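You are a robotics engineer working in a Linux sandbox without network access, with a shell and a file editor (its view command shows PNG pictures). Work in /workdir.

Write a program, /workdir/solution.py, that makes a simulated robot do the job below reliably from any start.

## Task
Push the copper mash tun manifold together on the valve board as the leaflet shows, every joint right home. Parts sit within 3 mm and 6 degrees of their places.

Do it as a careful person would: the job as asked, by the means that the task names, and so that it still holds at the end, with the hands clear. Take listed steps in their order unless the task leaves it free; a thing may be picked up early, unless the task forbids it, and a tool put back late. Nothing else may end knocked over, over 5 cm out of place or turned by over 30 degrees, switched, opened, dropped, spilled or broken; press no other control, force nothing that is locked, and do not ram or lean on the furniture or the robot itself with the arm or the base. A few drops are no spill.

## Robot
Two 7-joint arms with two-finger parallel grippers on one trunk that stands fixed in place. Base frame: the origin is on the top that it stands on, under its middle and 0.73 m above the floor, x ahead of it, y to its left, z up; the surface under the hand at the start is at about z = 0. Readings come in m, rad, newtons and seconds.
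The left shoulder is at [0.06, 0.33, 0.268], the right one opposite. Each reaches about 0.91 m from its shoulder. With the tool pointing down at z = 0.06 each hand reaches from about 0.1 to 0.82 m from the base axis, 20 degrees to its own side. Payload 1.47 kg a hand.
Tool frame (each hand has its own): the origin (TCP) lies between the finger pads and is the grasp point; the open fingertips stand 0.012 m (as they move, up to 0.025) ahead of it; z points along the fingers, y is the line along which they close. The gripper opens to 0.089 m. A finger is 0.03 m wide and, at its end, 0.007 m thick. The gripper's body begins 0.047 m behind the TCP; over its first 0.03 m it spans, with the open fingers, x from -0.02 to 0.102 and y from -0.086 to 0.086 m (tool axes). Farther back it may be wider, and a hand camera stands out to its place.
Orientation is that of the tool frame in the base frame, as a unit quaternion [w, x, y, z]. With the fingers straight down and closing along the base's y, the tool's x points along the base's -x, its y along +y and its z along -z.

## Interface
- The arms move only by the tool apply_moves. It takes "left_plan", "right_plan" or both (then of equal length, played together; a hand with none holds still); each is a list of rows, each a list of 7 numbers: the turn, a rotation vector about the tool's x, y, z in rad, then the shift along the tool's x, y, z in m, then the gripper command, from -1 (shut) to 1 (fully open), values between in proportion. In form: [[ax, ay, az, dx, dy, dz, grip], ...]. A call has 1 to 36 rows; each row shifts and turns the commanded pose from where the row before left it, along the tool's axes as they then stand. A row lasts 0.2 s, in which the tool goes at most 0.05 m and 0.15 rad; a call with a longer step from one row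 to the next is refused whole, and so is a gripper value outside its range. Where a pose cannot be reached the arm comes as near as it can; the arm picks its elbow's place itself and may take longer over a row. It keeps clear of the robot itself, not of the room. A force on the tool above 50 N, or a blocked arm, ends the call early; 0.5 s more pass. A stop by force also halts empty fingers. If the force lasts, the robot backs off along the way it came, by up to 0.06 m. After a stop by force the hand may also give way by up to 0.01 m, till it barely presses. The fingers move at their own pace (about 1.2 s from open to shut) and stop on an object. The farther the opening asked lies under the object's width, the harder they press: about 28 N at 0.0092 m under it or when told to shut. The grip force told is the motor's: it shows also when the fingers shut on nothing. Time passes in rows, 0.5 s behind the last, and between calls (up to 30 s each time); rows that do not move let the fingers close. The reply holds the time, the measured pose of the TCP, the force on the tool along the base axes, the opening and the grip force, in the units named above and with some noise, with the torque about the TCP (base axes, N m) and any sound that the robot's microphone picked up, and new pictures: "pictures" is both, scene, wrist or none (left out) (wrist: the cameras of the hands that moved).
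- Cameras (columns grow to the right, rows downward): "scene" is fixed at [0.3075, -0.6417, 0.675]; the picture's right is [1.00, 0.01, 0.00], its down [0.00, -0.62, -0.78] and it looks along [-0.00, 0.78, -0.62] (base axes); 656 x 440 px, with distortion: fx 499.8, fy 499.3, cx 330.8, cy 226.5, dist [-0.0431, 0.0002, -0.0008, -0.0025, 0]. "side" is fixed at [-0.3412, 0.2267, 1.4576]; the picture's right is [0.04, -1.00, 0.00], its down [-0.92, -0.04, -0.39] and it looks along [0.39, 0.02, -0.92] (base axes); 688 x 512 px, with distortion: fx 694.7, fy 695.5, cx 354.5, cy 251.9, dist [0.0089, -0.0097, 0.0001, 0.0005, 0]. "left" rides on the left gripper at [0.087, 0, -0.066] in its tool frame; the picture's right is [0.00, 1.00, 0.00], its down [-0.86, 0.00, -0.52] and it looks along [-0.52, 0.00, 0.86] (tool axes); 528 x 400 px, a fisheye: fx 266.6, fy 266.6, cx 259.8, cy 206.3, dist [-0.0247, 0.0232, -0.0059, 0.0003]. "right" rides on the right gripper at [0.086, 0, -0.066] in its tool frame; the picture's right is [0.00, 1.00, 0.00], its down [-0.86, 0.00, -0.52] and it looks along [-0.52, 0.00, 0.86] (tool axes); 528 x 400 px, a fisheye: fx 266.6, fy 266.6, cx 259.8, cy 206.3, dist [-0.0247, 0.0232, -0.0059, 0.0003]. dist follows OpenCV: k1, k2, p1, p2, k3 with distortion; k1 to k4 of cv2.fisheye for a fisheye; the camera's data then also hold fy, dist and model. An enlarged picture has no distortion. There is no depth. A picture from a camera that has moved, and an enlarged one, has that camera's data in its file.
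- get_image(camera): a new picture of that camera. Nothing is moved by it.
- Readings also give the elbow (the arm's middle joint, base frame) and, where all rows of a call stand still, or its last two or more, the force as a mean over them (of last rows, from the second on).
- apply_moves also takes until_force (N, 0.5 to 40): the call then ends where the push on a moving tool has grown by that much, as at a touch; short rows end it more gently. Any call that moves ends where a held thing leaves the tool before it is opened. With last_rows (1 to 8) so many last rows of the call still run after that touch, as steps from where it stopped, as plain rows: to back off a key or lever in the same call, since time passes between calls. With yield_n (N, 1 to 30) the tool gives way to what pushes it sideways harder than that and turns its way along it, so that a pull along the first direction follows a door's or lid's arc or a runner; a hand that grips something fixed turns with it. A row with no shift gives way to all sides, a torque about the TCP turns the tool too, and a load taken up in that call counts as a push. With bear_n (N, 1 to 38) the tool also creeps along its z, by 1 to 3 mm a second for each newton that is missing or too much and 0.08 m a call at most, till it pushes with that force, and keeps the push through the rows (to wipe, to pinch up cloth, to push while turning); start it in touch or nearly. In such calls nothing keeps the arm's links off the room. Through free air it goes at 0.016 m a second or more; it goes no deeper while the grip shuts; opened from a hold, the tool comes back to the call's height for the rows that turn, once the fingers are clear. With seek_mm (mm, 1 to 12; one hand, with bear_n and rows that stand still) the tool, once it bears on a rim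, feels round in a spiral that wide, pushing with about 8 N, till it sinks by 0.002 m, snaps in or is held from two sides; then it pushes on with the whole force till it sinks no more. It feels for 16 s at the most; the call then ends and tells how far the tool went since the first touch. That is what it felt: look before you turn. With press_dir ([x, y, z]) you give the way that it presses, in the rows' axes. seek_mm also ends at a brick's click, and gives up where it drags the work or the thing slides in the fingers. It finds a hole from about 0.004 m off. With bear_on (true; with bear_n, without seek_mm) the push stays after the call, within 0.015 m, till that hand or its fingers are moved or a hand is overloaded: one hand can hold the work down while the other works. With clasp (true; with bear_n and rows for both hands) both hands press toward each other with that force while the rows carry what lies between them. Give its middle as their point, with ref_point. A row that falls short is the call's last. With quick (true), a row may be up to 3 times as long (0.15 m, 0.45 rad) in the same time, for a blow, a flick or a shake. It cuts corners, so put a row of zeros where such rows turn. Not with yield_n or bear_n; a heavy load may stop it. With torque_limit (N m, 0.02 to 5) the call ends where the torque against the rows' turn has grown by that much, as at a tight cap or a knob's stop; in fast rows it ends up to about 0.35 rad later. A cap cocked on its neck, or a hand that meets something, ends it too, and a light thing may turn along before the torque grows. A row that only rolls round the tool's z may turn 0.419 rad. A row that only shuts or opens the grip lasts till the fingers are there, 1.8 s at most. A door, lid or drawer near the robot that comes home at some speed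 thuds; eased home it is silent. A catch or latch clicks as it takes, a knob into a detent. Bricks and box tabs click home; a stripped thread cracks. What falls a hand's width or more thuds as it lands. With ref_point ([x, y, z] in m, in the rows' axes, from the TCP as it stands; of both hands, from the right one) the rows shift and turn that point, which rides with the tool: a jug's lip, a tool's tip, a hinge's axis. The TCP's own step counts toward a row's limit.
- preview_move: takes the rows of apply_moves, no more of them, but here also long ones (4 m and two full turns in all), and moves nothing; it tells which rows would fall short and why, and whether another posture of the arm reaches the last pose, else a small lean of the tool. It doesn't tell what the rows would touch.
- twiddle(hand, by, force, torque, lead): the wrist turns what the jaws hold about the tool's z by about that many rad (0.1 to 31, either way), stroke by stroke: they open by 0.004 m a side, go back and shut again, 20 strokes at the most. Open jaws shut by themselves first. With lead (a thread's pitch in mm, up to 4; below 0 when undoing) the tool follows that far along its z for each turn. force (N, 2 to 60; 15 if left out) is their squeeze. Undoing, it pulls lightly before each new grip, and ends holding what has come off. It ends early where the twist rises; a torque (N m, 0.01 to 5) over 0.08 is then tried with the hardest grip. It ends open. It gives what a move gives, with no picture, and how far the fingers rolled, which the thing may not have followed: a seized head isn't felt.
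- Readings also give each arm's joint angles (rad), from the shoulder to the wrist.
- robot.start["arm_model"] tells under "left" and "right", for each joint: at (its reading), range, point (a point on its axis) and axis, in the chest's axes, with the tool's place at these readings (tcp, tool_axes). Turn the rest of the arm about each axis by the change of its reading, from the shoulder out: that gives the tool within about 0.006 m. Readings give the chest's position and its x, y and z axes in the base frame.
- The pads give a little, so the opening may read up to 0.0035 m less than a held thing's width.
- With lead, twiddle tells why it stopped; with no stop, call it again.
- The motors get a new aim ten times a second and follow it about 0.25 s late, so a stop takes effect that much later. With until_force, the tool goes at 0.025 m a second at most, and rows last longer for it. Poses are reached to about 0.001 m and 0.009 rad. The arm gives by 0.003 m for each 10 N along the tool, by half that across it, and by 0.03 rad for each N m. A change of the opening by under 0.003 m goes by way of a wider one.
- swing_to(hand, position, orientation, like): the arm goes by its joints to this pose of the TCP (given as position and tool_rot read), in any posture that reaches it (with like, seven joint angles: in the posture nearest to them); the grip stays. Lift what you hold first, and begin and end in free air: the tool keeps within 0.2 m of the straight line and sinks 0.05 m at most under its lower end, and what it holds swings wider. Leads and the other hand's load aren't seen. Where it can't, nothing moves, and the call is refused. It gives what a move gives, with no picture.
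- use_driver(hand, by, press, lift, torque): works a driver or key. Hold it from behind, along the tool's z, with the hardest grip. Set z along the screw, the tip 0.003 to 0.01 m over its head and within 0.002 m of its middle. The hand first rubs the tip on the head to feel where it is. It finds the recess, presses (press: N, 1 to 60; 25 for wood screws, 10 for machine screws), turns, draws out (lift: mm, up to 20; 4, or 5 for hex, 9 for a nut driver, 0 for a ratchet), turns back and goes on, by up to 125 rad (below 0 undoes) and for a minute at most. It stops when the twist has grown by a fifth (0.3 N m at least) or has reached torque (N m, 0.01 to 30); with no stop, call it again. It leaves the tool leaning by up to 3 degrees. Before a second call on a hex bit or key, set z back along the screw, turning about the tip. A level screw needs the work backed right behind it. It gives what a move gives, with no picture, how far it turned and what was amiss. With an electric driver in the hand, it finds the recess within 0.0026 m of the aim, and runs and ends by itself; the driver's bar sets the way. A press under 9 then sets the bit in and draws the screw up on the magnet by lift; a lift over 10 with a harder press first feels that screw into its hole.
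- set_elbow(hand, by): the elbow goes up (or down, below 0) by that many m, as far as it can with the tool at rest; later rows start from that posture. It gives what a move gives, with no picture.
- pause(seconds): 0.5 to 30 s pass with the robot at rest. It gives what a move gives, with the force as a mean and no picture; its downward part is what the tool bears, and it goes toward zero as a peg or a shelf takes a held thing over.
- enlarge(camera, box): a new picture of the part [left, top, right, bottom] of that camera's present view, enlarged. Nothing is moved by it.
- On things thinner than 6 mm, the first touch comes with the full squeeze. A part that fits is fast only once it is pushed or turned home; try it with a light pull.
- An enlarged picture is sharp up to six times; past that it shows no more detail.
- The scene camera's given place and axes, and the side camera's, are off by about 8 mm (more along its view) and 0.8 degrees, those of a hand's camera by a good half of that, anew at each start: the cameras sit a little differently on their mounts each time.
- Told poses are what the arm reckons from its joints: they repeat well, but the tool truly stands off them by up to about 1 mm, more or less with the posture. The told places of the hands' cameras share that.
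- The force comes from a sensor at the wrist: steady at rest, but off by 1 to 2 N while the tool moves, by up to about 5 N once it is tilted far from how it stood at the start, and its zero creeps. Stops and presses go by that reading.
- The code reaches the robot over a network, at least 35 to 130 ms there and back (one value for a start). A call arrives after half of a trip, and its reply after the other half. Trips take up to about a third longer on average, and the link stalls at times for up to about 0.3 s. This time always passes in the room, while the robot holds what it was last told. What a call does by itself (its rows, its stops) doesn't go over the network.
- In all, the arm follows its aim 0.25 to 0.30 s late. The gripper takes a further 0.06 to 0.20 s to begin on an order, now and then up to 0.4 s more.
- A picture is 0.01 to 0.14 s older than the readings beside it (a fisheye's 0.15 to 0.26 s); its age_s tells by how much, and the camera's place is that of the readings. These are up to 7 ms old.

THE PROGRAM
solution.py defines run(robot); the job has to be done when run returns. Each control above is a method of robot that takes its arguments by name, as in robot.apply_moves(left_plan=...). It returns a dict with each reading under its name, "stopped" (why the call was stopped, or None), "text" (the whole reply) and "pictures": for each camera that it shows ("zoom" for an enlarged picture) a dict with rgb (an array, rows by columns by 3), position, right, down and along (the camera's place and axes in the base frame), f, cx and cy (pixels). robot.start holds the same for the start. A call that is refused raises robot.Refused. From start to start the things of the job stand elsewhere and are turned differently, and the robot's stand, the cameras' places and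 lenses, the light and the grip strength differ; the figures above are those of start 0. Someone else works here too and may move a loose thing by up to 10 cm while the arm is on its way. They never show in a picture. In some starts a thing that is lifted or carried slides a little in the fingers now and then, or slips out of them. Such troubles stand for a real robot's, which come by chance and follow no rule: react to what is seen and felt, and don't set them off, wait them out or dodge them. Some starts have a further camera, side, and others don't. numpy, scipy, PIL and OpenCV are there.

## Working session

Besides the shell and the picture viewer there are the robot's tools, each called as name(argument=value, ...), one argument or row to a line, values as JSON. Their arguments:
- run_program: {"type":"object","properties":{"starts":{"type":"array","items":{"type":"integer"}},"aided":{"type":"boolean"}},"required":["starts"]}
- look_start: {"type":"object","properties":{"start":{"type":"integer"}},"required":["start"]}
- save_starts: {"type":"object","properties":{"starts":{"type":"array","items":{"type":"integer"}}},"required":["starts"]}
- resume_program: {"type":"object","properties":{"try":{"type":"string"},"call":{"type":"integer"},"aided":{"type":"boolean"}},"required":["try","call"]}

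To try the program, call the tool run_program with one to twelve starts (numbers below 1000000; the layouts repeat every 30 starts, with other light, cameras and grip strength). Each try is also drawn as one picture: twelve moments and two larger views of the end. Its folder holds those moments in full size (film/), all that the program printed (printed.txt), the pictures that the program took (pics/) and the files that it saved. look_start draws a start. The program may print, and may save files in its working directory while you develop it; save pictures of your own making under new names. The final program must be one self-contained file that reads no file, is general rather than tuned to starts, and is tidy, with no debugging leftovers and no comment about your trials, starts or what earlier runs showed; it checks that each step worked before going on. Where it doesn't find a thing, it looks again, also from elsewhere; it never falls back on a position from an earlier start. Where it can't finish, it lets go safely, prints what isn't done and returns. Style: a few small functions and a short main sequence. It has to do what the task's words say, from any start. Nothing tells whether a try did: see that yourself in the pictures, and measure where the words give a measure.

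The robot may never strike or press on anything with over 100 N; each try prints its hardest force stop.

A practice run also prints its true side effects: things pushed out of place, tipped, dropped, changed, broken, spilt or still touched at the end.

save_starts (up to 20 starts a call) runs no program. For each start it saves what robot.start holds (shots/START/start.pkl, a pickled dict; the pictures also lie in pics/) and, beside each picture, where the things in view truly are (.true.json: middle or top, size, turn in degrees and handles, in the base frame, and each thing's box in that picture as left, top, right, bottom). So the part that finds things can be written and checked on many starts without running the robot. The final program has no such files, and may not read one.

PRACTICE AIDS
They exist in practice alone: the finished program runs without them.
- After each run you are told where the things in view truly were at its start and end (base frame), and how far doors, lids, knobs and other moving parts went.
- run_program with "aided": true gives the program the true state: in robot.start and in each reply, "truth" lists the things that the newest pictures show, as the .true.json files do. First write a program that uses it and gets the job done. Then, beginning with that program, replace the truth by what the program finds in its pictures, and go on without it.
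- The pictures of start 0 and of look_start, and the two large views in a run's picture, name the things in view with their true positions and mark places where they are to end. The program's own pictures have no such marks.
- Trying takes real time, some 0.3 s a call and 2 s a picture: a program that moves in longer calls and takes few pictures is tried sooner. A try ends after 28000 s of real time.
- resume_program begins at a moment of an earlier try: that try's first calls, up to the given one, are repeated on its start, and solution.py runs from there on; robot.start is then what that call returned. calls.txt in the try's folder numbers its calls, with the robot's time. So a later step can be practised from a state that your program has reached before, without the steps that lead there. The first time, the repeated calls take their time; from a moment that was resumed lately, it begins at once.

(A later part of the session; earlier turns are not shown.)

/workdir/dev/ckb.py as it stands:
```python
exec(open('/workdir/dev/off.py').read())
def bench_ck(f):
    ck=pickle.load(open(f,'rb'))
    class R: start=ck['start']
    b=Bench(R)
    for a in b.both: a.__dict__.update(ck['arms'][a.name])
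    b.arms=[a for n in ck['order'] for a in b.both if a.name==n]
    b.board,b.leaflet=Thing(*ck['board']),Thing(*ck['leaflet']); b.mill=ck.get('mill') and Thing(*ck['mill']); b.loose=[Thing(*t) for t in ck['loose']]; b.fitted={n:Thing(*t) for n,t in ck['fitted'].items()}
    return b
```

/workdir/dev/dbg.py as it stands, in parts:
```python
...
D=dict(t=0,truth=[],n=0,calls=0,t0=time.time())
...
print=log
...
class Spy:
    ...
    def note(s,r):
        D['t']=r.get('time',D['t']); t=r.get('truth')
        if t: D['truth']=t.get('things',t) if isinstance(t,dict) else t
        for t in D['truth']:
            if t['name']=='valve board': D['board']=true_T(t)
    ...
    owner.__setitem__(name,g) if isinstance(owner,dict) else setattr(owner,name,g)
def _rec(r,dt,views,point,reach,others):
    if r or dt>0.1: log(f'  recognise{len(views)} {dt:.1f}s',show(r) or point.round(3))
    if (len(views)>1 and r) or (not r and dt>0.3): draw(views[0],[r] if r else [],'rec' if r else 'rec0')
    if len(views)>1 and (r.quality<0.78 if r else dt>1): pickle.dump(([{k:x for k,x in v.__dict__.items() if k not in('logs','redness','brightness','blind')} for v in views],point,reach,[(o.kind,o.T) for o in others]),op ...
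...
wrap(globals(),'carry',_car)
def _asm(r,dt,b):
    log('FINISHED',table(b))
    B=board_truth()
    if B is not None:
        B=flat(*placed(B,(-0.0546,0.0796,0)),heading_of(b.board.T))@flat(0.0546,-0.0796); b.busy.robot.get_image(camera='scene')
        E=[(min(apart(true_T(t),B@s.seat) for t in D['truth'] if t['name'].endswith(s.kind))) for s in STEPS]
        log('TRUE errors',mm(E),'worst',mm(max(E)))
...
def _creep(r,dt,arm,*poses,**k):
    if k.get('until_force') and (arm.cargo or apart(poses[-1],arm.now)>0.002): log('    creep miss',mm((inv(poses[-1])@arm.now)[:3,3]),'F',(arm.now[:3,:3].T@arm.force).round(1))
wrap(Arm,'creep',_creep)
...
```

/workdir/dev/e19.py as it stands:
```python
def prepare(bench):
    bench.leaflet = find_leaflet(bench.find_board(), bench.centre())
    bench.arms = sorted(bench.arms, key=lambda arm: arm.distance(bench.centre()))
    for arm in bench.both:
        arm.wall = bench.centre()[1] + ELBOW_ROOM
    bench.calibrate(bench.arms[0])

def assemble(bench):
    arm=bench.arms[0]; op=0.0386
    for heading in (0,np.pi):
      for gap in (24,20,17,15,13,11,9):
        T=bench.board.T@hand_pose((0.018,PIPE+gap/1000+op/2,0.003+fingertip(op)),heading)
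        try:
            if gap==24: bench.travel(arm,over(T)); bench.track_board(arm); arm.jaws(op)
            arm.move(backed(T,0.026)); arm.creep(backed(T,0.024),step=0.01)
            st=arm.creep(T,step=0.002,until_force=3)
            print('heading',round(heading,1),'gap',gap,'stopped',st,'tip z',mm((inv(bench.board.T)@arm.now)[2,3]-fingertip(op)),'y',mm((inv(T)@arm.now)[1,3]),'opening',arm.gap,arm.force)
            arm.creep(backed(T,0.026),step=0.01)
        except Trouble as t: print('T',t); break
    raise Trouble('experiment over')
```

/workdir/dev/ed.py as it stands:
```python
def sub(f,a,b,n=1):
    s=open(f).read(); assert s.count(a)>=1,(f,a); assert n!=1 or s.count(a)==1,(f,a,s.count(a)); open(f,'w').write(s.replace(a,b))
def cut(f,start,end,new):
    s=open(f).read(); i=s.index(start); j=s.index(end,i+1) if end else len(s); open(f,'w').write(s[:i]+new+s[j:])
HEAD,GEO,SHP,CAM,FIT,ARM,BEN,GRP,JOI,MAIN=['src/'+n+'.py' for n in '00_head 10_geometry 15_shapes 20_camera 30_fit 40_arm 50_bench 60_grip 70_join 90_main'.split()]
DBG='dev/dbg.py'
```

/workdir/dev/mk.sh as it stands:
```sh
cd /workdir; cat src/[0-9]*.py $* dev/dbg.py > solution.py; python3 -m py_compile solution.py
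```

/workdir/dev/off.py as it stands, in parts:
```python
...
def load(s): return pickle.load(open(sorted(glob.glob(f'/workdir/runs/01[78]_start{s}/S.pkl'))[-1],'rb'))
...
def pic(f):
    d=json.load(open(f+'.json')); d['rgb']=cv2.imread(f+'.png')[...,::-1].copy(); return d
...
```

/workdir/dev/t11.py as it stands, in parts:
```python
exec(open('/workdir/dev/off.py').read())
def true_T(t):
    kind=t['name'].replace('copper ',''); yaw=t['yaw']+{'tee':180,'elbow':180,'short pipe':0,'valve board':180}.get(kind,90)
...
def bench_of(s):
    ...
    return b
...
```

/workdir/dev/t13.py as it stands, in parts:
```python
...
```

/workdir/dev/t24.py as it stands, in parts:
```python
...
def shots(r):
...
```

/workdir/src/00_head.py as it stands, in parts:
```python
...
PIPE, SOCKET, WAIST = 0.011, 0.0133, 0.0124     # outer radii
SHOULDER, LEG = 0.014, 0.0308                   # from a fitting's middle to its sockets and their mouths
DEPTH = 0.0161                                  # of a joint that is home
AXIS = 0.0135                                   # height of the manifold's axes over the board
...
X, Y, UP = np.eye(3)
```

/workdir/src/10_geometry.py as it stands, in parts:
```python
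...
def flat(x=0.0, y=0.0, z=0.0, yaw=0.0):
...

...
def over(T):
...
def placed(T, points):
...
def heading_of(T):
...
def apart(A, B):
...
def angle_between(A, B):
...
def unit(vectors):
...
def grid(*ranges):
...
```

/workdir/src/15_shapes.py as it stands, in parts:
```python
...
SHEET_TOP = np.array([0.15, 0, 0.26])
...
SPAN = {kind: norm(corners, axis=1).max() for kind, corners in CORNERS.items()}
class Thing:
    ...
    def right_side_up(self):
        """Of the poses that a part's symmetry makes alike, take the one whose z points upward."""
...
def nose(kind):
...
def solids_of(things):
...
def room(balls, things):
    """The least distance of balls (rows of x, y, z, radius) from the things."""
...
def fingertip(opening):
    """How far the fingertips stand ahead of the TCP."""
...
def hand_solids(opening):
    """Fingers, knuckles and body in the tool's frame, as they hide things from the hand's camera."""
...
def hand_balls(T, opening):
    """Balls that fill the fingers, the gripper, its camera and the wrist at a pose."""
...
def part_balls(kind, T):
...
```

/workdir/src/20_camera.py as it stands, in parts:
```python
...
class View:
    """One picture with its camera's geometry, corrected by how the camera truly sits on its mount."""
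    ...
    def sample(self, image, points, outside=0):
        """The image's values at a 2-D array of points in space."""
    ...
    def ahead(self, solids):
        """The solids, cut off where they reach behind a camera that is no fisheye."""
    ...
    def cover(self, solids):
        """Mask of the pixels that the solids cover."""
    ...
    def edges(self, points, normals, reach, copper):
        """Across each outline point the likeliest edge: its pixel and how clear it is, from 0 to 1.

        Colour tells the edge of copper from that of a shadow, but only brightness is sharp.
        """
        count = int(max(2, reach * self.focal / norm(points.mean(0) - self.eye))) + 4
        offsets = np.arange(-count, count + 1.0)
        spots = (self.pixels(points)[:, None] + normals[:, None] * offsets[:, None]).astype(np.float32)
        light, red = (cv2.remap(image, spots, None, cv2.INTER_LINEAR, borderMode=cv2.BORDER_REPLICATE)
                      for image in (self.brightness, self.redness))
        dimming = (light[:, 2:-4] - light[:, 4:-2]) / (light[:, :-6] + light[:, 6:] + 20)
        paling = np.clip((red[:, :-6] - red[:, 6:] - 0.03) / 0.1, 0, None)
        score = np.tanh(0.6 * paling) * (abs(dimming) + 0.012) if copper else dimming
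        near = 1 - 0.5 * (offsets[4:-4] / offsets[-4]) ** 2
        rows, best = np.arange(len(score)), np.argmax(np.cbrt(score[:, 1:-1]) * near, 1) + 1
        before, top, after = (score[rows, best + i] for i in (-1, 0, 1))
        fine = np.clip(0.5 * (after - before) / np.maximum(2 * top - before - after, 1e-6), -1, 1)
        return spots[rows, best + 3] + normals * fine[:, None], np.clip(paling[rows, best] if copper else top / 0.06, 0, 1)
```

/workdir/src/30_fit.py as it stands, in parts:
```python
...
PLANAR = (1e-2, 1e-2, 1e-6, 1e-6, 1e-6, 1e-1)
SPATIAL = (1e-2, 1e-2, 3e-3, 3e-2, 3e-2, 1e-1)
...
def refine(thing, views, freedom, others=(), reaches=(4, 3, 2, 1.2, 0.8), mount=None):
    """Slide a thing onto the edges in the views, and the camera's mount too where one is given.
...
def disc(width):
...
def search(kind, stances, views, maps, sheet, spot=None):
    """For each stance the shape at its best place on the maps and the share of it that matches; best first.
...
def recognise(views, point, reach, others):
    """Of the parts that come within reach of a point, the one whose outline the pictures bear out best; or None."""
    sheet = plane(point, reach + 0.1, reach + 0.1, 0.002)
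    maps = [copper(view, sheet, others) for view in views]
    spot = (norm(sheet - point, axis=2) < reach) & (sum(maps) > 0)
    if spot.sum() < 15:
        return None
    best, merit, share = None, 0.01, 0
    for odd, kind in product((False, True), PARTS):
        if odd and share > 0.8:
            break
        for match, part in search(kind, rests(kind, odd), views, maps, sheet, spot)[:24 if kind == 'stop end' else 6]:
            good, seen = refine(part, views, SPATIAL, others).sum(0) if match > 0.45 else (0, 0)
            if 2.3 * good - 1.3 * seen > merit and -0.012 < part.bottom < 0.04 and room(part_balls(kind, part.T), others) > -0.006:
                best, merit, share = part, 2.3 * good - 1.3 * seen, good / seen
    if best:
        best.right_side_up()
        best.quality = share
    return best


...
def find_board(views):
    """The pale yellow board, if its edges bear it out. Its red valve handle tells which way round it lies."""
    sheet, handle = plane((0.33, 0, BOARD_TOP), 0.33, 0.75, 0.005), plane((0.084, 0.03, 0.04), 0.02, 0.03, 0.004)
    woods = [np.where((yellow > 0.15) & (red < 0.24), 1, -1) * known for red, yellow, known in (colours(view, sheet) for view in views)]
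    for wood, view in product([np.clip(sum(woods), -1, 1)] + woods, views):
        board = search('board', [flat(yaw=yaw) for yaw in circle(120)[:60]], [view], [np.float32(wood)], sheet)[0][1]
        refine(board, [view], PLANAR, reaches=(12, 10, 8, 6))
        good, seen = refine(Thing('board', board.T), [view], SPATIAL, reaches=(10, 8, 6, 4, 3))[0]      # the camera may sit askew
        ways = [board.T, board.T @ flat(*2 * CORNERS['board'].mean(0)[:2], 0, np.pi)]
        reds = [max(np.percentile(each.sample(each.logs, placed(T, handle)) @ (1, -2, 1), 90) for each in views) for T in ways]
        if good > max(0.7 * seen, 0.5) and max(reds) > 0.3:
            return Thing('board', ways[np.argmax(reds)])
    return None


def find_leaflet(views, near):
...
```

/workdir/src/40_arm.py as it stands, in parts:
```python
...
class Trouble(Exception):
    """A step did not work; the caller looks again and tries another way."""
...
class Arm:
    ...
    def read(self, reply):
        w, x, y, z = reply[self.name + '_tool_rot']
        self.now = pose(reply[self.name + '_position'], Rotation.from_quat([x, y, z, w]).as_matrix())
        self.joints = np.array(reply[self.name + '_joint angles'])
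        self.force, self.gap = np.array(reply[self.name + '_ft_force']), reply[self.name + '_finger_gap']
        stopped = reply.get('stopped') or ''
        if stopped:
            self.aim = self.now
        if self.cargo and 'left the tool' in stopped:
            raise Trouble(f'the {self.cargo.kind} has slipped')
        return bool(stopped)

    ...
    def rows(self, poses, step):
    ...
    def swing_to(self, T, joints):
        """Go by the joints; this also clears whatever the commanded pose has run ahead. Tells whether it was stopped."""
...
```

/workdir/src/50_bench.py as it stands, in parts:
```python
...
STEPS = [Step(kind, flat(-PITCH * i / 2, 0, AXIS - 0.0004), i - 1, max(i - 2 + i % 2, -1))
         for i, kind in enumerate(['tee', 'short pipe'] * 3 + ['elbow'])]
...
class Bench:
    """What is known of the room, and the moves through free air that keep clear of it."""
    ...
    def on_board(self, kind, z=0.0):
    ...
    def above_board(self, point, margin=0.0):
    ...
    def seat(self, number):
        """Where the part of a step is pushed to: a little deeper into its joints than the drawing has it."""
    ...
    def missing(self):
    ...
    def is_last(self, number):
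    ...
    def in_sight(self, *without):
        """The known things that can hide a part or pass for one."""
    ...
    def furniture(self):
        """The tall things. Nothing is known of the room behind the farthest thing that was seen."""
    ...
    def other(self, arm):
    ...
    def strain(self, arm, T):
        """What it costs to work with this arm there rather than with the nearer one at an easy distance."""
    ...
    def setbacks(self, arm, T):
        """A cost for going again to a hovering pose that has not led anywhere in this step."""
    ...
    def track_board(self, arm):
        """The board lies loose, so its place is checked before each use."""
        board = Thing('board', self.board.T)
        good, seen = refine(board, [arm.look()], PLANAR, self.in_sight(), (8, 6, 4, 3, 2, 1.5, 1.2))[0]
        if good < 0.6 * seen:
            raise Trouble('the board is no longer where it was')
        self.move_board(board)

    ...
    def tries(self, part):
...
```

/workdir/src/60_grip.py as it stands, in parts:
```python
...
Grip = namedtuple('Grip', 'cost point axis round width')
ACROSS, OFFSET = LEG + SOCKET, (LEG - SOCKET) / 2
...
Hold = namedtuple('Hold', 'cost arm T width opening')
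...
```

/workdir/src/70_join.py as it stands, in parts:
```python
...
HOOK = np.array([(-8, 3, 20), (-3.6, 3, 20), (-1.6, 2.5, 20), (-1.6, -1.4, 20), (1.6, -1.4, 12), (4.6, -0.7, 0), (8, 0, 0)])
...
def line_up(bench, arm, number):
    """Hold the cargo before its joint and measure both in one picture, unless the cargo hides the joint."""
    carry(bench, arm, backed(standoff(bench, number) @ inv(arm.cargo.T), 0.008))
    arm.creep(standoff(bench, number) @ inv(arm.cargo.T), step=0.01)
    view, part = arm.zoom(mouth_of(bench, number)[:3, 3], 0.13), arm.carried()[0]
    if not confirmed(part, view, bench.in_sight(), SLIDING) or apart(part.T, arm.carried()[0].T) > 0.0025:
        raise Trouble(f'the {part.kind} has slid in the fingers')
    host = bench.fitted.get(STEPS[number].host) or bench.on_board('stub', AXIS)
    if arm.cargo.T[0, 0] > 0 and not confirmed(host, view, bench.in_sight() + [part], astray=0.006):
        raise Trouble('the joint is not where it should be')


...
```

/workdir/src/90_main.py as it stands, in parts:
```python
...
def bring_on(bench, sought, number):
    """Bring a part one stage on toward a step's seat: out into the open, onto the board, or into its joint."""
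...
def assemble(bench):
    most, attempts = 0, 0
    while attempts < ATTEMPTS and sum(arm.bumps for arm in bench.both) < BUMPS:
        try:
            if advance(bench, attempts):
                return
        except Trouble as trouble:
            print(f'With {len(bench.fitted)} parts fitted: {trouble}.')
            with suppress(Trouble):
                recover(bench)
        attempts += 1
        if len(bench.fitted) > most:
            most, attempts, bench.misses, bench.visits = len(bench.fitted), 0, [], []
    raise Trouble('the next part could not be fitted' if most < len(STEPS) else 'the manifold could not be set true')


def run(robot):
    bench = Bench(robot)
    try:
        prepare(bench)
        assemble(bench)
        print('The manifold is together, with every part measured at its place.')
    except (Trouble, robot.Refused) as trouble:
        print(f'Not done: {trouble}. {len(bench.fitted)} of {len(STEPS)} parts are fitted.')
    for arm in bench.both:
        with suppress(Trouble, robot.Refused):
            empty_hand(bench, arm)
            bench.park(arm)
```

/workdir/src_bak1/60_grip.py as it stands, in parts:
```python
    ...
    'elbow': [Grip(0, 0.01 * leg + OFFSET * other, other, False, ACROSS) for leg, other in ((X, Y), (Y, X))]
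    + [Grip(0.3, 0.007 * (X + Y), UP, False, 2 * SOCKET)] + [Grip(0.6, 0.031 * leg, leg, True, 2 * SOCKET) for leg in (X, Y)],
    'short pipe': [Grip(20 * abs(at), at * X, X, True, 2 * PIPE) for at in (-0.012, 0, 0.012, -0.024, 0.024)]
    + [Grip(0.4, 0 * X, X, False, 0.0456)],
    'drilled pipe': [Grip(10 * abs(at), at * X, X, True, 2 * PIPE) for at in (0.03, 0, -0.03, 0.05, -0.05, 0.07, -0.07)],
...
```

```bash
cd /workdir && cat > /tmp/ed1.py <<'E'
exec(open('dev/ed.py').read())
sub(CAM,"""        Colour tells the edge of copper from that of a shadow, but only brightness is sharp.
""","""        Colour tells the edge of copper from that of a shadow, but only brightness is sharp.
        The board's edge is where the light first falls off.
""")
sub(CAM,"""        score = np.tanh(0.6 * paling) * (abs(dimming) + 0.012) if copper else dimming
""","""        undimmed = np.minimum(light[:, :-6] / (light[:, :1] + 1), 1) ** 4
        score = np.tanh(0.6 * paling) * (abs(dimming) + 0.012) if copper else undimmed * dimming
""")
sub(BEN,"""        if good < 0.6 * seen:
            raise Trouble('the board is no longer where it was')
""","""        if good < 0.6 * seen or apart(board.T, self.board.T) > 0.005:
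            self.misses.append((arm, arm.now))
            raise Trouble('the board is no longer where it was')
""")
sub(FIT,"""        if good > max(0.7 * seen, 0.5) and max(reds) > 0.3:
            return Thing('board', ways[np.argmax(reds)])
""","""        if good > max(0.7 * seen, 0.5) and max(reds) > 0.3:
            board.T = ways[np.argmax(reds)]
            refine(board, views, PLANAR, reaches=(6, 4, 3))
            return board
""")
E
python3 /tmp/ed1.py && cat > dev/t44.py <<'E'
exec(open('/workdir/dev/t24.py').read().split("if __name__")[0])
exec(open('/workdir/dev/ckb.py').read().split('\n',1)[1])
from multiprocessing import Pool
def one(r):
    S=shots(r); cks=sorted(int(f.split('/')[-1][:-4]) for f in glob.glob(r+'/ck/*.pkl'))
    if not cks: return r
    b=bench_ck(f'{r}/ck/{cks[0]}.pkl'); ref=b.board.T; out=''
    hi=[c for c in sorted(S) if 'zoom' not in S[c] and 'scene' not in S[c] and abs(json.load(open(S[c]+'.json'))['position'][2]-0.45)<0.01]
    for c0,c1 in zip(hi[::2],hi[1::2]):
        V=[]
        for c in (c0,c1):
            arm=b.both['right' in S[c]]; m=arm.mount*(c>cks[0]); p=pic(S[c]); v=View(p,m); now=v.told@inv(arm.lens); V.append(View(p,m,[placed(now,s) for s in hand_solids(0.04 if c>cks[0] else 0.089)]))
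        B=find_board(V)
        out+=f' {c0}:'+(str(((inv(ref)@B.T)[:2,3]*1e3).round(1))+f'{np.degrees(heading_of(inv(ref)@B.T)):.1f}' if B else 'NONE')
    return r[5:]+out
if __name__=='__main__':
    for l in Pool(2).map(one,sorted(glob.glob('runs/03[235]_*'))): print(l)
E
python3 dev/t44.py; python3 dev/t42.py src | cut -c1-200
```

```text
032_start9 4:[ 5.5 -0. ]-0.3
033_start1 4:[-6.9  0.8]0.5 129:[-0.4 -0.2]0.0 569:[0.5 1.2]0.4 1138:[0.3 1.2]0.4 1413:[-0.1  1.1]0.3
033_start10 4:[-0.9  2.8]1.2 676:[-0.4 -0.1]-0.0 989:[-0.4  0.1]0.0 1116:[-0.4  0. ]-0.0
033_start16 4:[2.  0.6]0.2
033_start2 4:[ 3.9 -2.4]-0.4 616:[-0.2  0.5]0.2 1271:[-0.5  0.8]0.2
033_start3 4:[13.4 -1.3]0.7 129:[-0.4 -0.1]-0.1 276:[0.2 0.7]0.0 319:[0.4 0.6]0.1 977:[0.  0.5]0.0 1627:[0.  0.7]0.0 1752:[0.  0.6]0.1 1834:[0.2 0.7]0.0
033_start4 4:[-0.7  0.6]-0.1 125:[-0.6  0.3]-0.1 979:[-0.3  0.8]-0.1 1092:[-0.1  1. ]0.0
033_start5 4:[ 3.  -1.2]-0.1 320:[0.6 0.3]0.1
033_start6 4:[8.  8.7]0.1 516:[ 0.4 -0.5]0.0 733:[ 0.3 -0.5]0.0 980:[ 0.4 -0.2]0.0
033_start7 4:[1.7 2.5]0.2 972:[-0.3  0.3]-0.0 1050:[-0.5  0.3]0.0
033_start8 4:[1.1 1.6]-0.3
035_start11 4:[-5.3  1.6]-0.1 994:[ 0.4 -0.7]0.0
035_start12 4:[-0.7 -3. ]0.2 150:[-1.5  0. ]-0.1 446:[-1.5  0.1]-0.1 694:[-1.4 -0.2]-0.1 1173:[-1.2 -0. ]-0.1
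035_start13 4:[5.1 1.8]-0.0
035_start14 4:[-4.1 -3. ]-0.5
035_start15 4:[ -1.7 -10.4]-0.5 423:[1.2 1.1]0.1
035_start17 4:[2.7 5. ]0.8 271:[-0.1  0.4]0.2
035_start18 4:[ 1.6 -2.5]-0.4 255:[-0.3 -0.5]-0.1
035_start19 4:[ 3.  -2.7]-0.2
035_start33 4:[-0.1 -6.5]0.1 168:[-0.1 -0.8]-0.2
035_start34 4:[-1.6  1.7]0.0 699:[0.1 0.4]0.3 782:[0.3 0.1]0.2 810:[0.5 0.2]0.2
035_start36 4:[5.5 1.6]0.0
035_start8 4:[1.1 1.3]-0.4
start11 121 share min/med 0.84 0.97 med [-0.01  0.09] sd [0.51 0.45] bad [0 1 1] [(1367, 0, 0, 0), (1478, 0, 0, 1)]
start12 90 share min/med 0.88 0.98 med [ 0.05 -0.1 ] sd [0.42 0.21] bad [0 0 0] []
start13 87 share min/med 0.93 0.99 med [0.27 0.1 ] sd [0.38 0.28] bad [0 0 0] []
start14 67 share min/med 0.85 0.99 med [ 0.07 -0.04] sd [0.51 0.3 ] bad [0 0 0] []
start15 79 share min/med 0.89 0.99 med [0.26 0.3 ] sd [0.41 0.28] bad [0 0 0] []
start17 82 share min/med 0.85 0.99 med [ 0.12 -0.04] sd [0.36 0.34] bad [0 0 0] []
start18 96 share min/med 0.85 0.98 med [ 0.1  -0.05] sd [0.43 0.4 ] bad [0 0 0] []
start19 106 share min/med 0.86 0.99 med [ 0.03 -0.09] sd [0.45 0.34] bad [0 0 0] []
start33 97 share min/med 0.91 0.98 med [-0.06 -0.02] sd [0.39 0.44] bad [0 1 0] [(1200, 0, -5, 4)]
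start34 121 share min/med 0.92 0.99 med [0.21 0.07] sd [0.3  0.25] bad [0 0 0] []
start36 72 share min/med 0.86 0.98 med [0.06 0.06] sd [0.44 0.34] bad [0 0 0] []
_start8 81 share min/med 0.87 0.99 med [0.2  0.07] sd [0.44 0.31] bad [0 0 1] [(564, 0, 0, 7)]
```

```bash
cd /workdir && cat > /tmp/ed2.py <<'E'
exec(open('dev/ed.py').read())
sub(FIT,"""        best.right_side_up()
        best.quality = share
""","""        best.right_side_up()
""")
sub(DBG,"""def _rec(r,dt,views,point,reach,others):
""","""def _rec(r,dt,views,point,reach,others):
    if r: g,n=refine(Thing(r.kind,r.T),views,SPATIAL,others,(0.8,)).sum(0); r.quality=g/max(n,1e-6)
""")
sub(MAIN,"""def assemble(bench):
    most, attempts = 0, 0
""","""def assemble(bench, failures):
    most, attempts = 0, 0
""")
sub(MAIN,"""        except Trouble as trouble:
            print(f'With {len(bench.fitted)} parts fitted: {trouble}.')
            with suppress(Trouble):
""","""        except failures as trouble:
            print(f'With {len(bench.fitted)} parts fitted: {trouble}.')
            with suppress(*failures):
""")
sub(MAIN,"""    bench = Bench(robot)
    try:
        prepare(bench)
        assemble(bench)
""","""    bench, failures = Bench(robot), (Trouble, robot.Refused)
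    try:
        prepare(bench)
        assemble(bench, failures)
""")
sub(MAIN,"""    except (Trouble, robot.Refused) as trouble:
        print(f'Not done: {trouble}. {len(bench.fitted)} of {len(STEPS)} parts are fitted.')
    for arm in bench.both:
        with suppress(Trouble, robot.Refused):
""","""    except failures as trouble:
        print(f'Not done: {trouble}. Still to be fitted: {[STEPS[number].kind for number in bench.missing()]}.')
    for arm in bench.both:
        with suppress(*failures):
""")
sub(DBG,"def _asm(r,dt,b):","def _asm(r,dt,b,failures):")
E
python3 /tmp/ed2.py; cat src/[0-9]*.py > /tmp/final.py; python3 -m pyflakes /tmp/final.py 2>&1 | head; python3 - <<'E'
import re,ast,collections
s=open('/tmp/final.py').read(); t=ast.parse(s)
names=collections.Counter(re.findall(r'[A-Za-z_][A-Za-z_0-9]*',s))
print('once:',[n for n in names if names[n]==1 and (re.search(r'(def|class) '+n+r'\b',s) or re.search(r'^\s*[\w, .]*\b'+n+r'\b[\w, .]*=[^=]',s,re.M) or re.search(r'import .*\b'+n+r'\b',s))])
L=s.split('\n'); print(len(L),'lines; >120:',sum(len(l)>120 for l in L),'>130:',sum(len(l)>130 for l in L))
for i,l in enumerate(L):
    if len(l)>120: print(i+1,len(l),l.strip()[:150])
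E
```

```text
python3.13: No module named pyflakes
once: ['borderValue', 'force']
1509 lines; >120: 35 >130: 11
142 121 'leaflet': [np.vstack([grid((0, 0.17), (-0.212, 0.212), (0,)), grid((0, 0.02), (-0.212, 0.212), (0,)) + SHEET_TOP])],
349 123 return spots[rows, best + 3] + normals * fine[:, None], np.clip(paling[rows, best] if copper else top / 0.06, 0, 1)
371 121 others = solids_of(other for other in others if apart(other.T, thing.T) < SPAN[other.kind] + SPAN[thing.kind] + 0.02)
380 122 clear &= view.sample(cv2.dilate(view.cover(others), disc(11)), np.vstack([points, UP])[None])[0, :-1] == 0
468 123 match += cv2.filter2D(evidence, -1, 2 * stencil - cv2.dilate(stencil, disc(5)), borderType=cv2.BORDER_CONSTANT)
499 131 if 2.3 * good - 1.3 * seen > merit and -0.012 < part.bottom < 0.04 and room(part_balls(kind, part.T), others) > -0.006:
534 136 woods = [np.where((yellow > 0.15) & (red < 0.24), 1, -1) * known for red, yellow, known in (colours(view, sheet) for view in views)]
538 130 good, seen = refine(Thing('board', board.T), [view], SPATIAL, reaches=(10, 8, 6, 4, 3))[0]      # the camera may sit askew
540 127 reds = [max(np.percentile(each.sample(each.logs, placed(T, handle)) @ (1, -2, 1), 90) for each in views) for T in ways]
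563 131 score += np.sum(known * np.clip((view.sample(view.logs, inner) - view.sample(view.logs, outer))[..., 2], -0.2, 0.4), 1)
677 121 return 'fall short' not in self.robot.preview_move(**{self.name + '_plan': self.rows(poses, 0.048)[:36]})['text']
700 121 """Go by the joints; this also clears whatever the commanded pose has run ahead. Tells whether it was stopped."""
702 127 reply = self.robot.swing_to(hand=self.name, position=T[:3, 3].tolist(), orientation=[w, x, y, z], like=joints.tolist())
736 125 return np.vstack([hand_balls(T, self.gap)] + ([part_balls(self.cargo.kind, T @ self.cargo.T)] if self.cargo else []))
812 136 return -0.008 < out < DEPTH - 0.002 and abs(aside) < 0.015 and abs(below) < 0.005 and T[:3, 0] @ self.seat(number)[:3, 0] > 0.95
823 135 return room(part_balls(part.kind, part.T), [Thing(STEPS[number].kind, self.seat(number) @ flat(x)) for x in (0, -0.03)]) < 0.02
830 124 return [number for number in sorted(self.fitted) if self.is_last(number) or not STEPS[number].kind.endswith('pipe')]
834 131 things = [self.leaflet, self.mill, self.on_board('valve'), self.on_board('stub', AXIS), *self.loose, *self.fitted.values()]
846 132 return self.furniture() + self.in_sight(self.leaflet, self.mill, *without) + [self.on_board('slab'), self.on_board('strip')]
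886 127 return sum(0.6 + 0.6 * (arm is other) for other, S in self.misses if apart(T, S) < 0.025 and angle_between(T, S) < 0.4)
972 131 options.append((max(lean, -2 * lean) + 0.05 * angle_between(arm.now, T) + self.strain(arm, T) + 0.5 * outside, arm, T))
998 127 """Recognise a loose part and those that touch it afresh from two close views; gives it, or None if it is not there."""
1006 124 same = min((each for each in found if each.kind == part.kind), key=lambda each: apart(each.T, part.T), default=None)
1019 125 return level and self.above_board(part.place) and room(part_balls(part.kind, flat_out), [self.on_board('strip')]) > 0
1030 132 'tee': [Grip(0, OFFSET * Y, Y, False, ACROSS), Grip(0.3, 0 * X, X, False, 2 * LEG), Grip(0.3, 0.005 * Y, UP, False, 2 * SOCKET)]
1033 125 + [Grip(0.3, 0.007 * (X + Y), UP, False, 2 * SOCKET), Grip(0.3, OFFSET * (X + Y), unit(X - Y), False, 2 ** 0.5 * ACROSS)]
1037 121 'drilled pipe': [Grip(10 * abs(at), at * X, X, True, 2 * PIPE) for at in (0.03, 0, -0.03, 0.05, -0.05, 0.07, -0.07)],
1040 129 + [Grip(0.8 + abs(skew), at * X, unit(X + skew * Y), True, 2 * SOCKET) for at in (0.012, -0.012) for skew in (0, 0.3, -0.3)],
1054 127 on_pad = (np.sign(lean) * (inward - 0.015), 0, fingertip(grip.width) - (depth - inward * abs(np.sin(lean))) / np.cos(lean))
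1078 132 options += [Hold(cost + bench.strain(arm, T) + bench.setbacks(arm, over(T)), arm, T, grip.width, grip.width + spare)
1278 124 HOOK = np.array([(-8, 3, 20), (-3.6, 3, 20), (-1.6, 2.5, 20), (-1.6, -1.4, 20), (1.6, -1.4, 12), (4.6, -0.7, 0), (8, 0, 0)])
1300 134 return [mouth @ flat(past, aside * off, 0, side * yaw) @ flat(-nose(kind)) for past, off, yaw in HOOK * (1e-3, 1e-3, np.pi / 180)]
1306 126 others = [thing for thing in bench.in_sight(part, bench.fitted.get(STEPS[number].host), *without) if thing.kind != 'stub']
1401 125 return min(parts, key=lambda part: apart(part.T, seat) - bench.above_board(part.place) + 0.2 * bench.tries(part))
1438 126 bring_on(bench, strays[0], max((step for step in missing if STEPS[step].kind == strays[0].kind), default=missing[-1]))
```

```bash
cd /workdir && cat > /tmp/ed3.py <<'E'
exec(open('dev/ed.py').read())
sub(ARM,"self.force, self.gap = np.array(reply[self.name + '_ft_force']), reply[self.name + '_finger_gap']","self.gap = reply[self.name + '_finger_gap']")
sub(DBG,"(arm.now[:3,:3].T@arm.force).round(1)","(arm.now[:3,:3].T@D[arm.name]).round(1)")
sub(DBG,"D['t']=r.get('time',D['t']);","D.update({h:np.array(r[h+'_ft_force']) for h in('left','right') if h+'_ft_force' in r}); D['t']=r.get('time',D['t']);")
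sub(SHP,"""    'leaflet': [np.vstack([grid((0, 0.17), (-0.212, 0.212), (0,)), grid((0, 0.02), (-0.212, 0.212), (0,)) + SHEET_TOP])],
""","""    'leaflet': [np.vstack([grid((0, 0.17), (-0.212, 0.212), (0,)),
                           grid((0, 0.02), (-0.212, 0.212), (0,)) + SHEET_TOP])],
""")
sub(CAM,"""        return spots[rows, best + 3] + normals * fine[:, None], np.clip(paling[rows, best] if copper else top / 0.06, 0, 1)
""","""        clearness = paling[rows, best] if copper else top / 0.06
        return spots[rows, best + 3] + normals * fine[:, None], np.clip(clearness, 0, 1)
""")
sub(FIT,"""    others = solids_of(other for other in others if apart(other.T, thing.T) < SPAN[other.kind] + SPAN[thing.kind] + 0.02)
""","""    others = solids_of(each for each in others if apart(each.T, thing.T) < SPAN[each.kind] + SPAN[thing.kind] + 0.02)
""")
sub(FIT,"""                clear &= view.sample(cv2.dilate(view.cover(others), disc(11)), np.vstack([points, UP])[None])[0, :-1] == 0
""","""                crowded = cv2.dilate(view.cover(others), disc(11))
                clear &= view.sample(crowded, np.vstack([points, UP])[None])[0, :-1] == 0
""")
sub(FIT,"""            match += cv2.filter2D(evidence, -1, 2 * stencil - cv2.dilate(stencil, disc(5)), borderType=cv2.BORDER_CONSTANT)
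""","""            rimmed = 2 * stencil - cv2.dilate(stencil, disc(5))
            match += cv2.filter2D(evidence, -1, rimmed, borderType=cv2.BORDER_CONSTANT)
""")
sub(FIT,"""            if 2.3 * good - 1.3 * seen > merit and -0.012 < part.bottom < 0.04 and room(part_balls(kind, part.T), others) > -0.006:
""","""            if (2.3 * good - 1.3 * seen > merit and -0.012 < part.bottom < 0.04
                    and room(part_balls(kind, part.T), others) > -0.006):
""")
sub(FIT,"""    woods = [np.where((yellow > 0.15) & (red < 0.24), 1, -1) * known for red, yellow, known in (colours(view, sheet) for view in views)]
""","""    woods = [np.where((yellow > 0.15) & (red < 0.24), 1, -1) * known
             for red, yellow, known in (colours(view, sheet) for view in views)]
""")
sub(FIT,"""        good, seen = refine(Thing('board', board.T), [view], SPATIAL, reaches=(10, 8, 6, 4, 3))[0]      # the camera may sit askew
""","""        askew = Thing('board', board.T)         # as the camera may be
        good, seen = refine(askew, [view], SPATIAL, reaches=(10, 8, 6, 4, 3))[0]
""")
sub(FIT,"""        reds = [max(np.percentile(each.sample(each.logs, placed(T, handle)) @ (1, -2, 1), 90) for each in views) for T in ways]
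""","""        reds = [max(np.percentile(each.sample(each.logs, placed(T, handle)) @ (1, -2, 1), 90) for each in views)
                for T in ways]
""")
sub(FIT,"""            score += np.sum(known * np.clip((view.sample(view.logs, inner) - view.sample(view.logs, outer))[..., 2], -0.2, 0.4), 1)
""","""            fall = (view.sample(view.logs, inner) - view.sample(view.logs, outer))[..., 2]
            score += np.sum(known * np.clip(fall, -0.2, 0.4), 1)
""")
sub(ARM,"""        return 'fall short' not in self.robot.preview_move(**{self.name + '_plan': self.rows(poses, 0.048)[:36]})['text']
""","""        plan = {self.name + '_plan': self.rows(poses, 0.048)[:36]}
        return 'fall short' not in self.robot.preview_move(**plan)['text']
""")
sub(ARM,'''"""Go by the joints; this also clears whatever the commanded pose has run ahead. Tells whether it was stopped."""''','''"""Go by the joints, which also clears what the commanded pose has run ahead. Tells if it was stopped."""''')
sub(ARM,"""        reply = self.robot.swing_to(hand=self.name, position=T[:3, 3].tolist(), orientation=[w, x, y, z], like=joints.tolist())
""","""        reply = self.robot.swing_to(hand=self.name, position=T[:3, 3].tolist(), orientation=[w, x, y, z],
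                                    like=joints.tolist())
""")
sub(ARM,"""        return np.vstack([hand_balls(T, self.gap)] + ([part_balls(self.cargo.kind, T @ self.cargo.T)] if self.cargo else []))
""","""        cargo = [part_balls(self.cargo.kind, T @ self.cargo.T)] if self.cargo else []
        return np.vstack([hand_balls(T, self.gap)] + cargo)
""")
sub(BEN,"""        return -0.008 < out < DEPTH - 0.002 and abs(aside) < 0.015 and abs(below) < 0.005 and T[:3, 0] @ self.seat(number)[:3, 0] > 0.95
""","""        in_line = abs(aside) < 0.015 and abs(below) < 0.005 and T[:3, 0] @ self.seat(number)[:3, 0] > 0.95
        return in_line and -0.008 < out < DEPTH - 0.002
""")
sub(BEN,"""        return room(part_balls(part.kind, part.T), [Thing(STEPS[number].kind, self.seat(number) @ flat(x)) for x in (0, -0.03)]) < 0.02
""","""        lane = [Thing(STEPS[number].kind, self.seat(number) @ flat(x)) for x in (0, -0.03)]
        return room(part_balls(part.kind, part.T), lane) < 0.02
""")
sub(BEN,"""        return [number for number in sorted(self.fitted) if self.is_last(number) or not STEPS[number].kind.endswith('pipe')]
""","""        return [step for step in sorted(self.fitted) if self.is_last(step) or not STEPS[step].kind.endswith('pipe')]
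""")
sub(BEN,"""        things = [self.leaflet, self.mill, self.on_board('valve'), self.on_board('stub', AXIS), *self.loose, *self.fitted.values()]
        return [thing for thing in things if thing and thing not in without]
""","""        fixed = [self.leaflet, self.mill, self.on_board('valve'), self.on_board('stub', AXIS)]
        return [thing for thing in (*fixed, *self.loose, *self.fitted.values()) if thing and thing not in without]
""")
sub(BEN,"""        return self.furniture() + self.in_sight(self.leaflet, self.mill, *without) + [self.on_board('slab'), self.on_board('strip')]
""","""        board = [self.on_board('slab'), self.on_board('strip')]
        return self.furniture() + self.in_sight(self.leaflet, self.mill, *without) + board
""")
sub(BEN,"""        return sum(0.6 + 0.6 * (arm is other) for other, S in self.misses if apart(T, S) < 0.025 and angle_between(T, S) < 0.4)
""","""        return sum(0.6 + 0.6 * (arm is other) for other, S in self.misses
                   if apart(T, S) < 0.025 and angle_between(T, S) < 0.4)
""")
sub(BEN,"""            options.append((max(lean, -2 * lean) + 0.05 * angle_between(arm.now, T) + self.strain(arm, T) + 0.5 * outside, arm, T))
""","""            cost = max(lean, -2 * lean) + 0.05 * angle_between(arm.now, T) + self.strain(arm, T) + 0.5 * outside
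            options.append((cost, arm, T))
""")
sub(BEN,'''"""Recognise a loose part and those that touch it afresh from two close views; gives it, or None if it is not there."""''','''"""Recognise a loose part and those that touch it afresh from two close views; gives it, or None if gone."""''')
sub(BEN,"""        same = min((each for each in found if each.kind == part.kind), key=lambda each: apart(each.T, part.T), default=None)
""","""        alike = [each for each in found if each.kind == part.kind]
        same = min(alike, key=lambda each: apart(each.T, part.T), default=None)
""")
sub(BEN,"""        return level and self.above_board(part.place) and room(part_balls(part.kind, flat_out), [self.on_board('strip')]) > 0
""","""        off_strip = room(part_balls(part.kind, flat_out), [self.on_board('strip')]) > 0
        return level and off_strip and self.above_board(part.place)
""")
sub(GRP,"""    'tee': [Grip(0, OFFSET * Y, Y, False, ACROSS), Grip(0.3, 0 * X, X, False, 2 * LEG), Grip(0.3, 0.005 * Y, UP, False, 2 * SOCKET)]
""","""    'tee': [Grip(0, OFFSET * Y, Y, False, ACROSS), Grip(0.3, 0 * X, X, False, 2 * LEG)]
    + [Grip(0.3, 0.005 * Y, UP, False, 2 * SOCKET)]
""")
sub(GRP,"""    + [Grip(0.3, 0.007 * (X + Y), UP, False, 2 * SOCKET), Grip(0.3, OFFSET * (X + Y), unit(X - Y), False, 2 ** 0.5 * ACROSS)]
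""","""    + [Grip(0.3, 0.007 * (X + Y), UP, False, 2 * SOCKET)]
    + [Grip(0.3, OFFSET * (X + Y), unit(X - Y), False, 2 ** 0.5 * ACROSS)]
""")
sub(GRP,"""    'drilled pipe': [Grip(10 * abs(at), at * X, X, True, 2 * PIPE) for at in (0.03, 0, -0.03, 0.05, -0.05, 0.07, -0.07)],
""","""    'drilled pipe': [Grip(10 * abs(at), at * X, X, True, 2 * PIPE)
                     for at in (0.03, 0, -0.03, 0.05, -0.05, 0.07, -0.07)],
""")
sub(GRP,"""    + [Grip(0.8 + abs(skew), at * X, unit(X + skew * Y), True, 2 * SOCKET) for at in (0.012, -0.012) for skew in (0, 0.3, -0.3)],
""","""    + [Grip(0.8 + abs(skew), at * X, unit(X + skew * Y), True, 2 * SOCKET)
       for at in (0.012, -0.012) for skew in (0, 0.3, -0.3)],
""")
sub(GRP,"""    on_pad = (np.sign(lean) * (inward - 0.015), 0, fingertip(grip.width) - (depth - inward * abs(np.sin(lean))) / np.cos(lean))
""","""    upward = (depth - inward * abs(np.sin(lean))) / np.cos(lean)
    on_pad = (np.sign(lean) * (inward - 0.015), 0, fingertip(grip.width) - upward)
""")
sub(GRP,"""                options += [Hold(cost + bench.strain(arm, T) + bench.setbacks(arm, over(T)), arm, T, grip.width, grip.width + spare)
                            for arm in bench.arms]
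""","""                options += [Hold(cost + bench.strain(arm, T) + bench.setbacks(arm, over(T)),
                                 arm, T, grip.width, grip.width + spare) for arm in bench.arms]
""")
sub(JOI,"""HOOK = np.array([(-8, 3, 20), (-3.6, 3, 20), (-1.6, 2.5, 20), (-1.6, -1.4, 20), (1.6, -1.4, 12), (4.6, -0.7, 0), (8, 0, 0)])
""","""HOOK = np.array([(-8, 3, 20), (-3.6, 3, 20), (-1.6, 2.5, 20), (-1.6, -1.4, 20),
                 (1.6, -1.4, 12), (4.6, -0.7, 0), (8, 0, 0)])
""")
sub(JOI,"""    return [mouth @ flat(past, aside * off, 0, side * yaw) @ flat(-nose(kind)) for past, off, yaw in HOOK * (1e-3, 1e-3, np.pi / 180)]
""","""    return [mouth @ flat(past, aside * off, 0, side * yaw) @ flat(-nose(kind))
            for past, off, yaw in HOOK * (1e-3, 1e-3, np.pi / 180)]
""")
sub(JOI,"""    others = [thing for thing in bench.in_sight(part, bench.fitted.get(STEPS[number].host), *without) if thing.kind != 'stub']
""","""    host = bench.fitted.get(STEPS[number].host)
    others = [thing for thing in bench.in_sight(part, host, *without) if thing.kind != 'stub']
""")
sub(MAIN,"""            return min(parts, key=lambda part: apart(part.T, seat) - bench.above_board(part.place) + 0.2 * bench.tries(part))
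""","""            costs = [apart(part.T, seat) - bench.above_board(part.place) + 0.2 * bench.tries(part) for part in parts]
            return parts[np.argmin(costs)]
""")
sub(MAIN,"""        bring_on(bench, strays[0], max((step for step in missing if STEPS[step].kind == strays[0].kind), default=missing[-1]))
""","""        uses = [step for step in missing if STEPS[step].kind == strays[0].kind]
        bring_on(bench, strays[0], (uses or missing)[-1])
""")
E
python3 /tmp/ed3.py; cat src/[0-9]*.py > /tmp/final.py; python3 -m py_compile /tmp/final.py; awk 'length>120' /tmp/final.py; grep -n -B3 -A1 "^# -----" /tmp/final.py | head -80
```

```text
28-X, Y, UP = np.eye(3)
29-
30-
31:# ---------------------------------------------------------------- geometry
32-
--
106-    return np.arange(count) * 2 * np.pi / count
107-
108-
109:# ---------------------------------------------------------------- shapes
110-# A shape is a list of convex solids, each given by its corner points. A part's x axis points
--
243-    points = placed(T, np.vstack([corners * (share, 1, 1) for share in (1, 0.75, 0.5, 0.25, 0)]))
244-    return np.column_stack([points, np.zeros(len(points))])
245-
246:# ---------------------------------------------------------------- pictures
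247-
--
350-        clearness = paling[rows, best] if copper else top / 0.06
351-        return spots[rows, best + 3] + normals * fine[:, None], np.clip(clearness, 0, 1)
352-
353:# ---------------------------------------------------------------- fitting shapes to pictures
354-
--
575-    return Thing('leaflet', T)
576-
577-
578:# ---------------------------------------------------------------- arms
579-
--
777-        return self.view(self.robot.enlarge(camera=self.name, box=box)['pictures']['zoom'])
778-
779-
780:# ---------------------------------------------------------------- the bench
781-
--
1039-
1040-
1041-
1042:# ---------------------------------------------------------------- gripping and moving parts
1043-# A grip closes at a point of the part, either square to a round leg or along a fixed axis.
--
1295-    arm.jaws(0.05)
1296-
1297-
1298:# ---------------------------------------------------------------- joining
1299-
--
1414-    return True
1415-
1416-
1417:# ---------------------------------------------------------------- the job
1418-
```

```bash
cd /workdir && python3 - <<'E'
import glob
for i,f in enumerate(sorted(glob.glob('src/[0-9]*.py'))):
    s=open(f).read().strip('\n'); open(f,'w').write(('\n\n' if i else '')+s+'\n')
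E
sh dev/mk.sh && python3 dev/t13.py 2>&1 | tail -5; python3 dev/t44.py | tail -3; cp -r src src_bak7
```

```text
Still running in the background as job /tmp/bash_jobs.1000/04ccd9347ddb (pid 10089).
```

```bash
cd /workdir && cat dev/t13.py | head -20; cat /tmp/bash_jobs.1000/04ccd9347ddb/stdout; kill -- -$(cat /tmp/bash_jobs.1000/04ccd9347ddb/pid)
```

```text
exec(open('/workdir/dev/t11.py').read().split("if __name__")[0])
for s in map(int,sys.argv[1:]) if sys.argv[1:] else range(20):
    b=bench_of(s); worst=0
    for n,step in enumerate(STEPS):
        p=min((p for p in b.loose if p.kind==step.kind),key=lambda p:norm(p.place-b.centre()))
        t=time.time(); w=plan_fetch(b,p,n); dt=time.time()-t; worst=max(worst,dt)
        if w:
            place=Thing(p.kind,w[1]@inv(w[0].T)@p.T); j=plan_join(b,place,n,p); loc=inv(b.board.T)@place.T
        if not w or not j or w[0].cost>1.3 or j.cost>1.7: print(s,n,p.kind,p.place.round(3),f'{dt:.1f}s',w and (w[0].arm.name,round(w[0].cost,2),w[0].width,loc[:2,3].round(3),round(heading_of(loc),1),j and (j.hold.arm.name,j.side,round(j.hold.cost,2),round(j.cost,2))))
        if not w: t=time.time(); v=plan_shove(b,p); print('   shove',round(time.time()-t,1),v and (v[0].name,(v[2]-v[1])[:3,3],v[1][:3,2],v[1][:3,3]))
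        b.loose.remove(p); b.fitted[n]=Thing(p.kind,b.board.T@step.seat)
    print('  ',s,'worst',round(worst,1),flush=True)
```

```bash
cd /workdir && sh dev/mk.sh && timeout 200 python3 dev/t13.py 1 | tail -5; rm -rf src_bak7; cp -r src src_bak7; awk 'length>120' src/*.py | wc -l
```

```text
   1 worst 2.0
0
```

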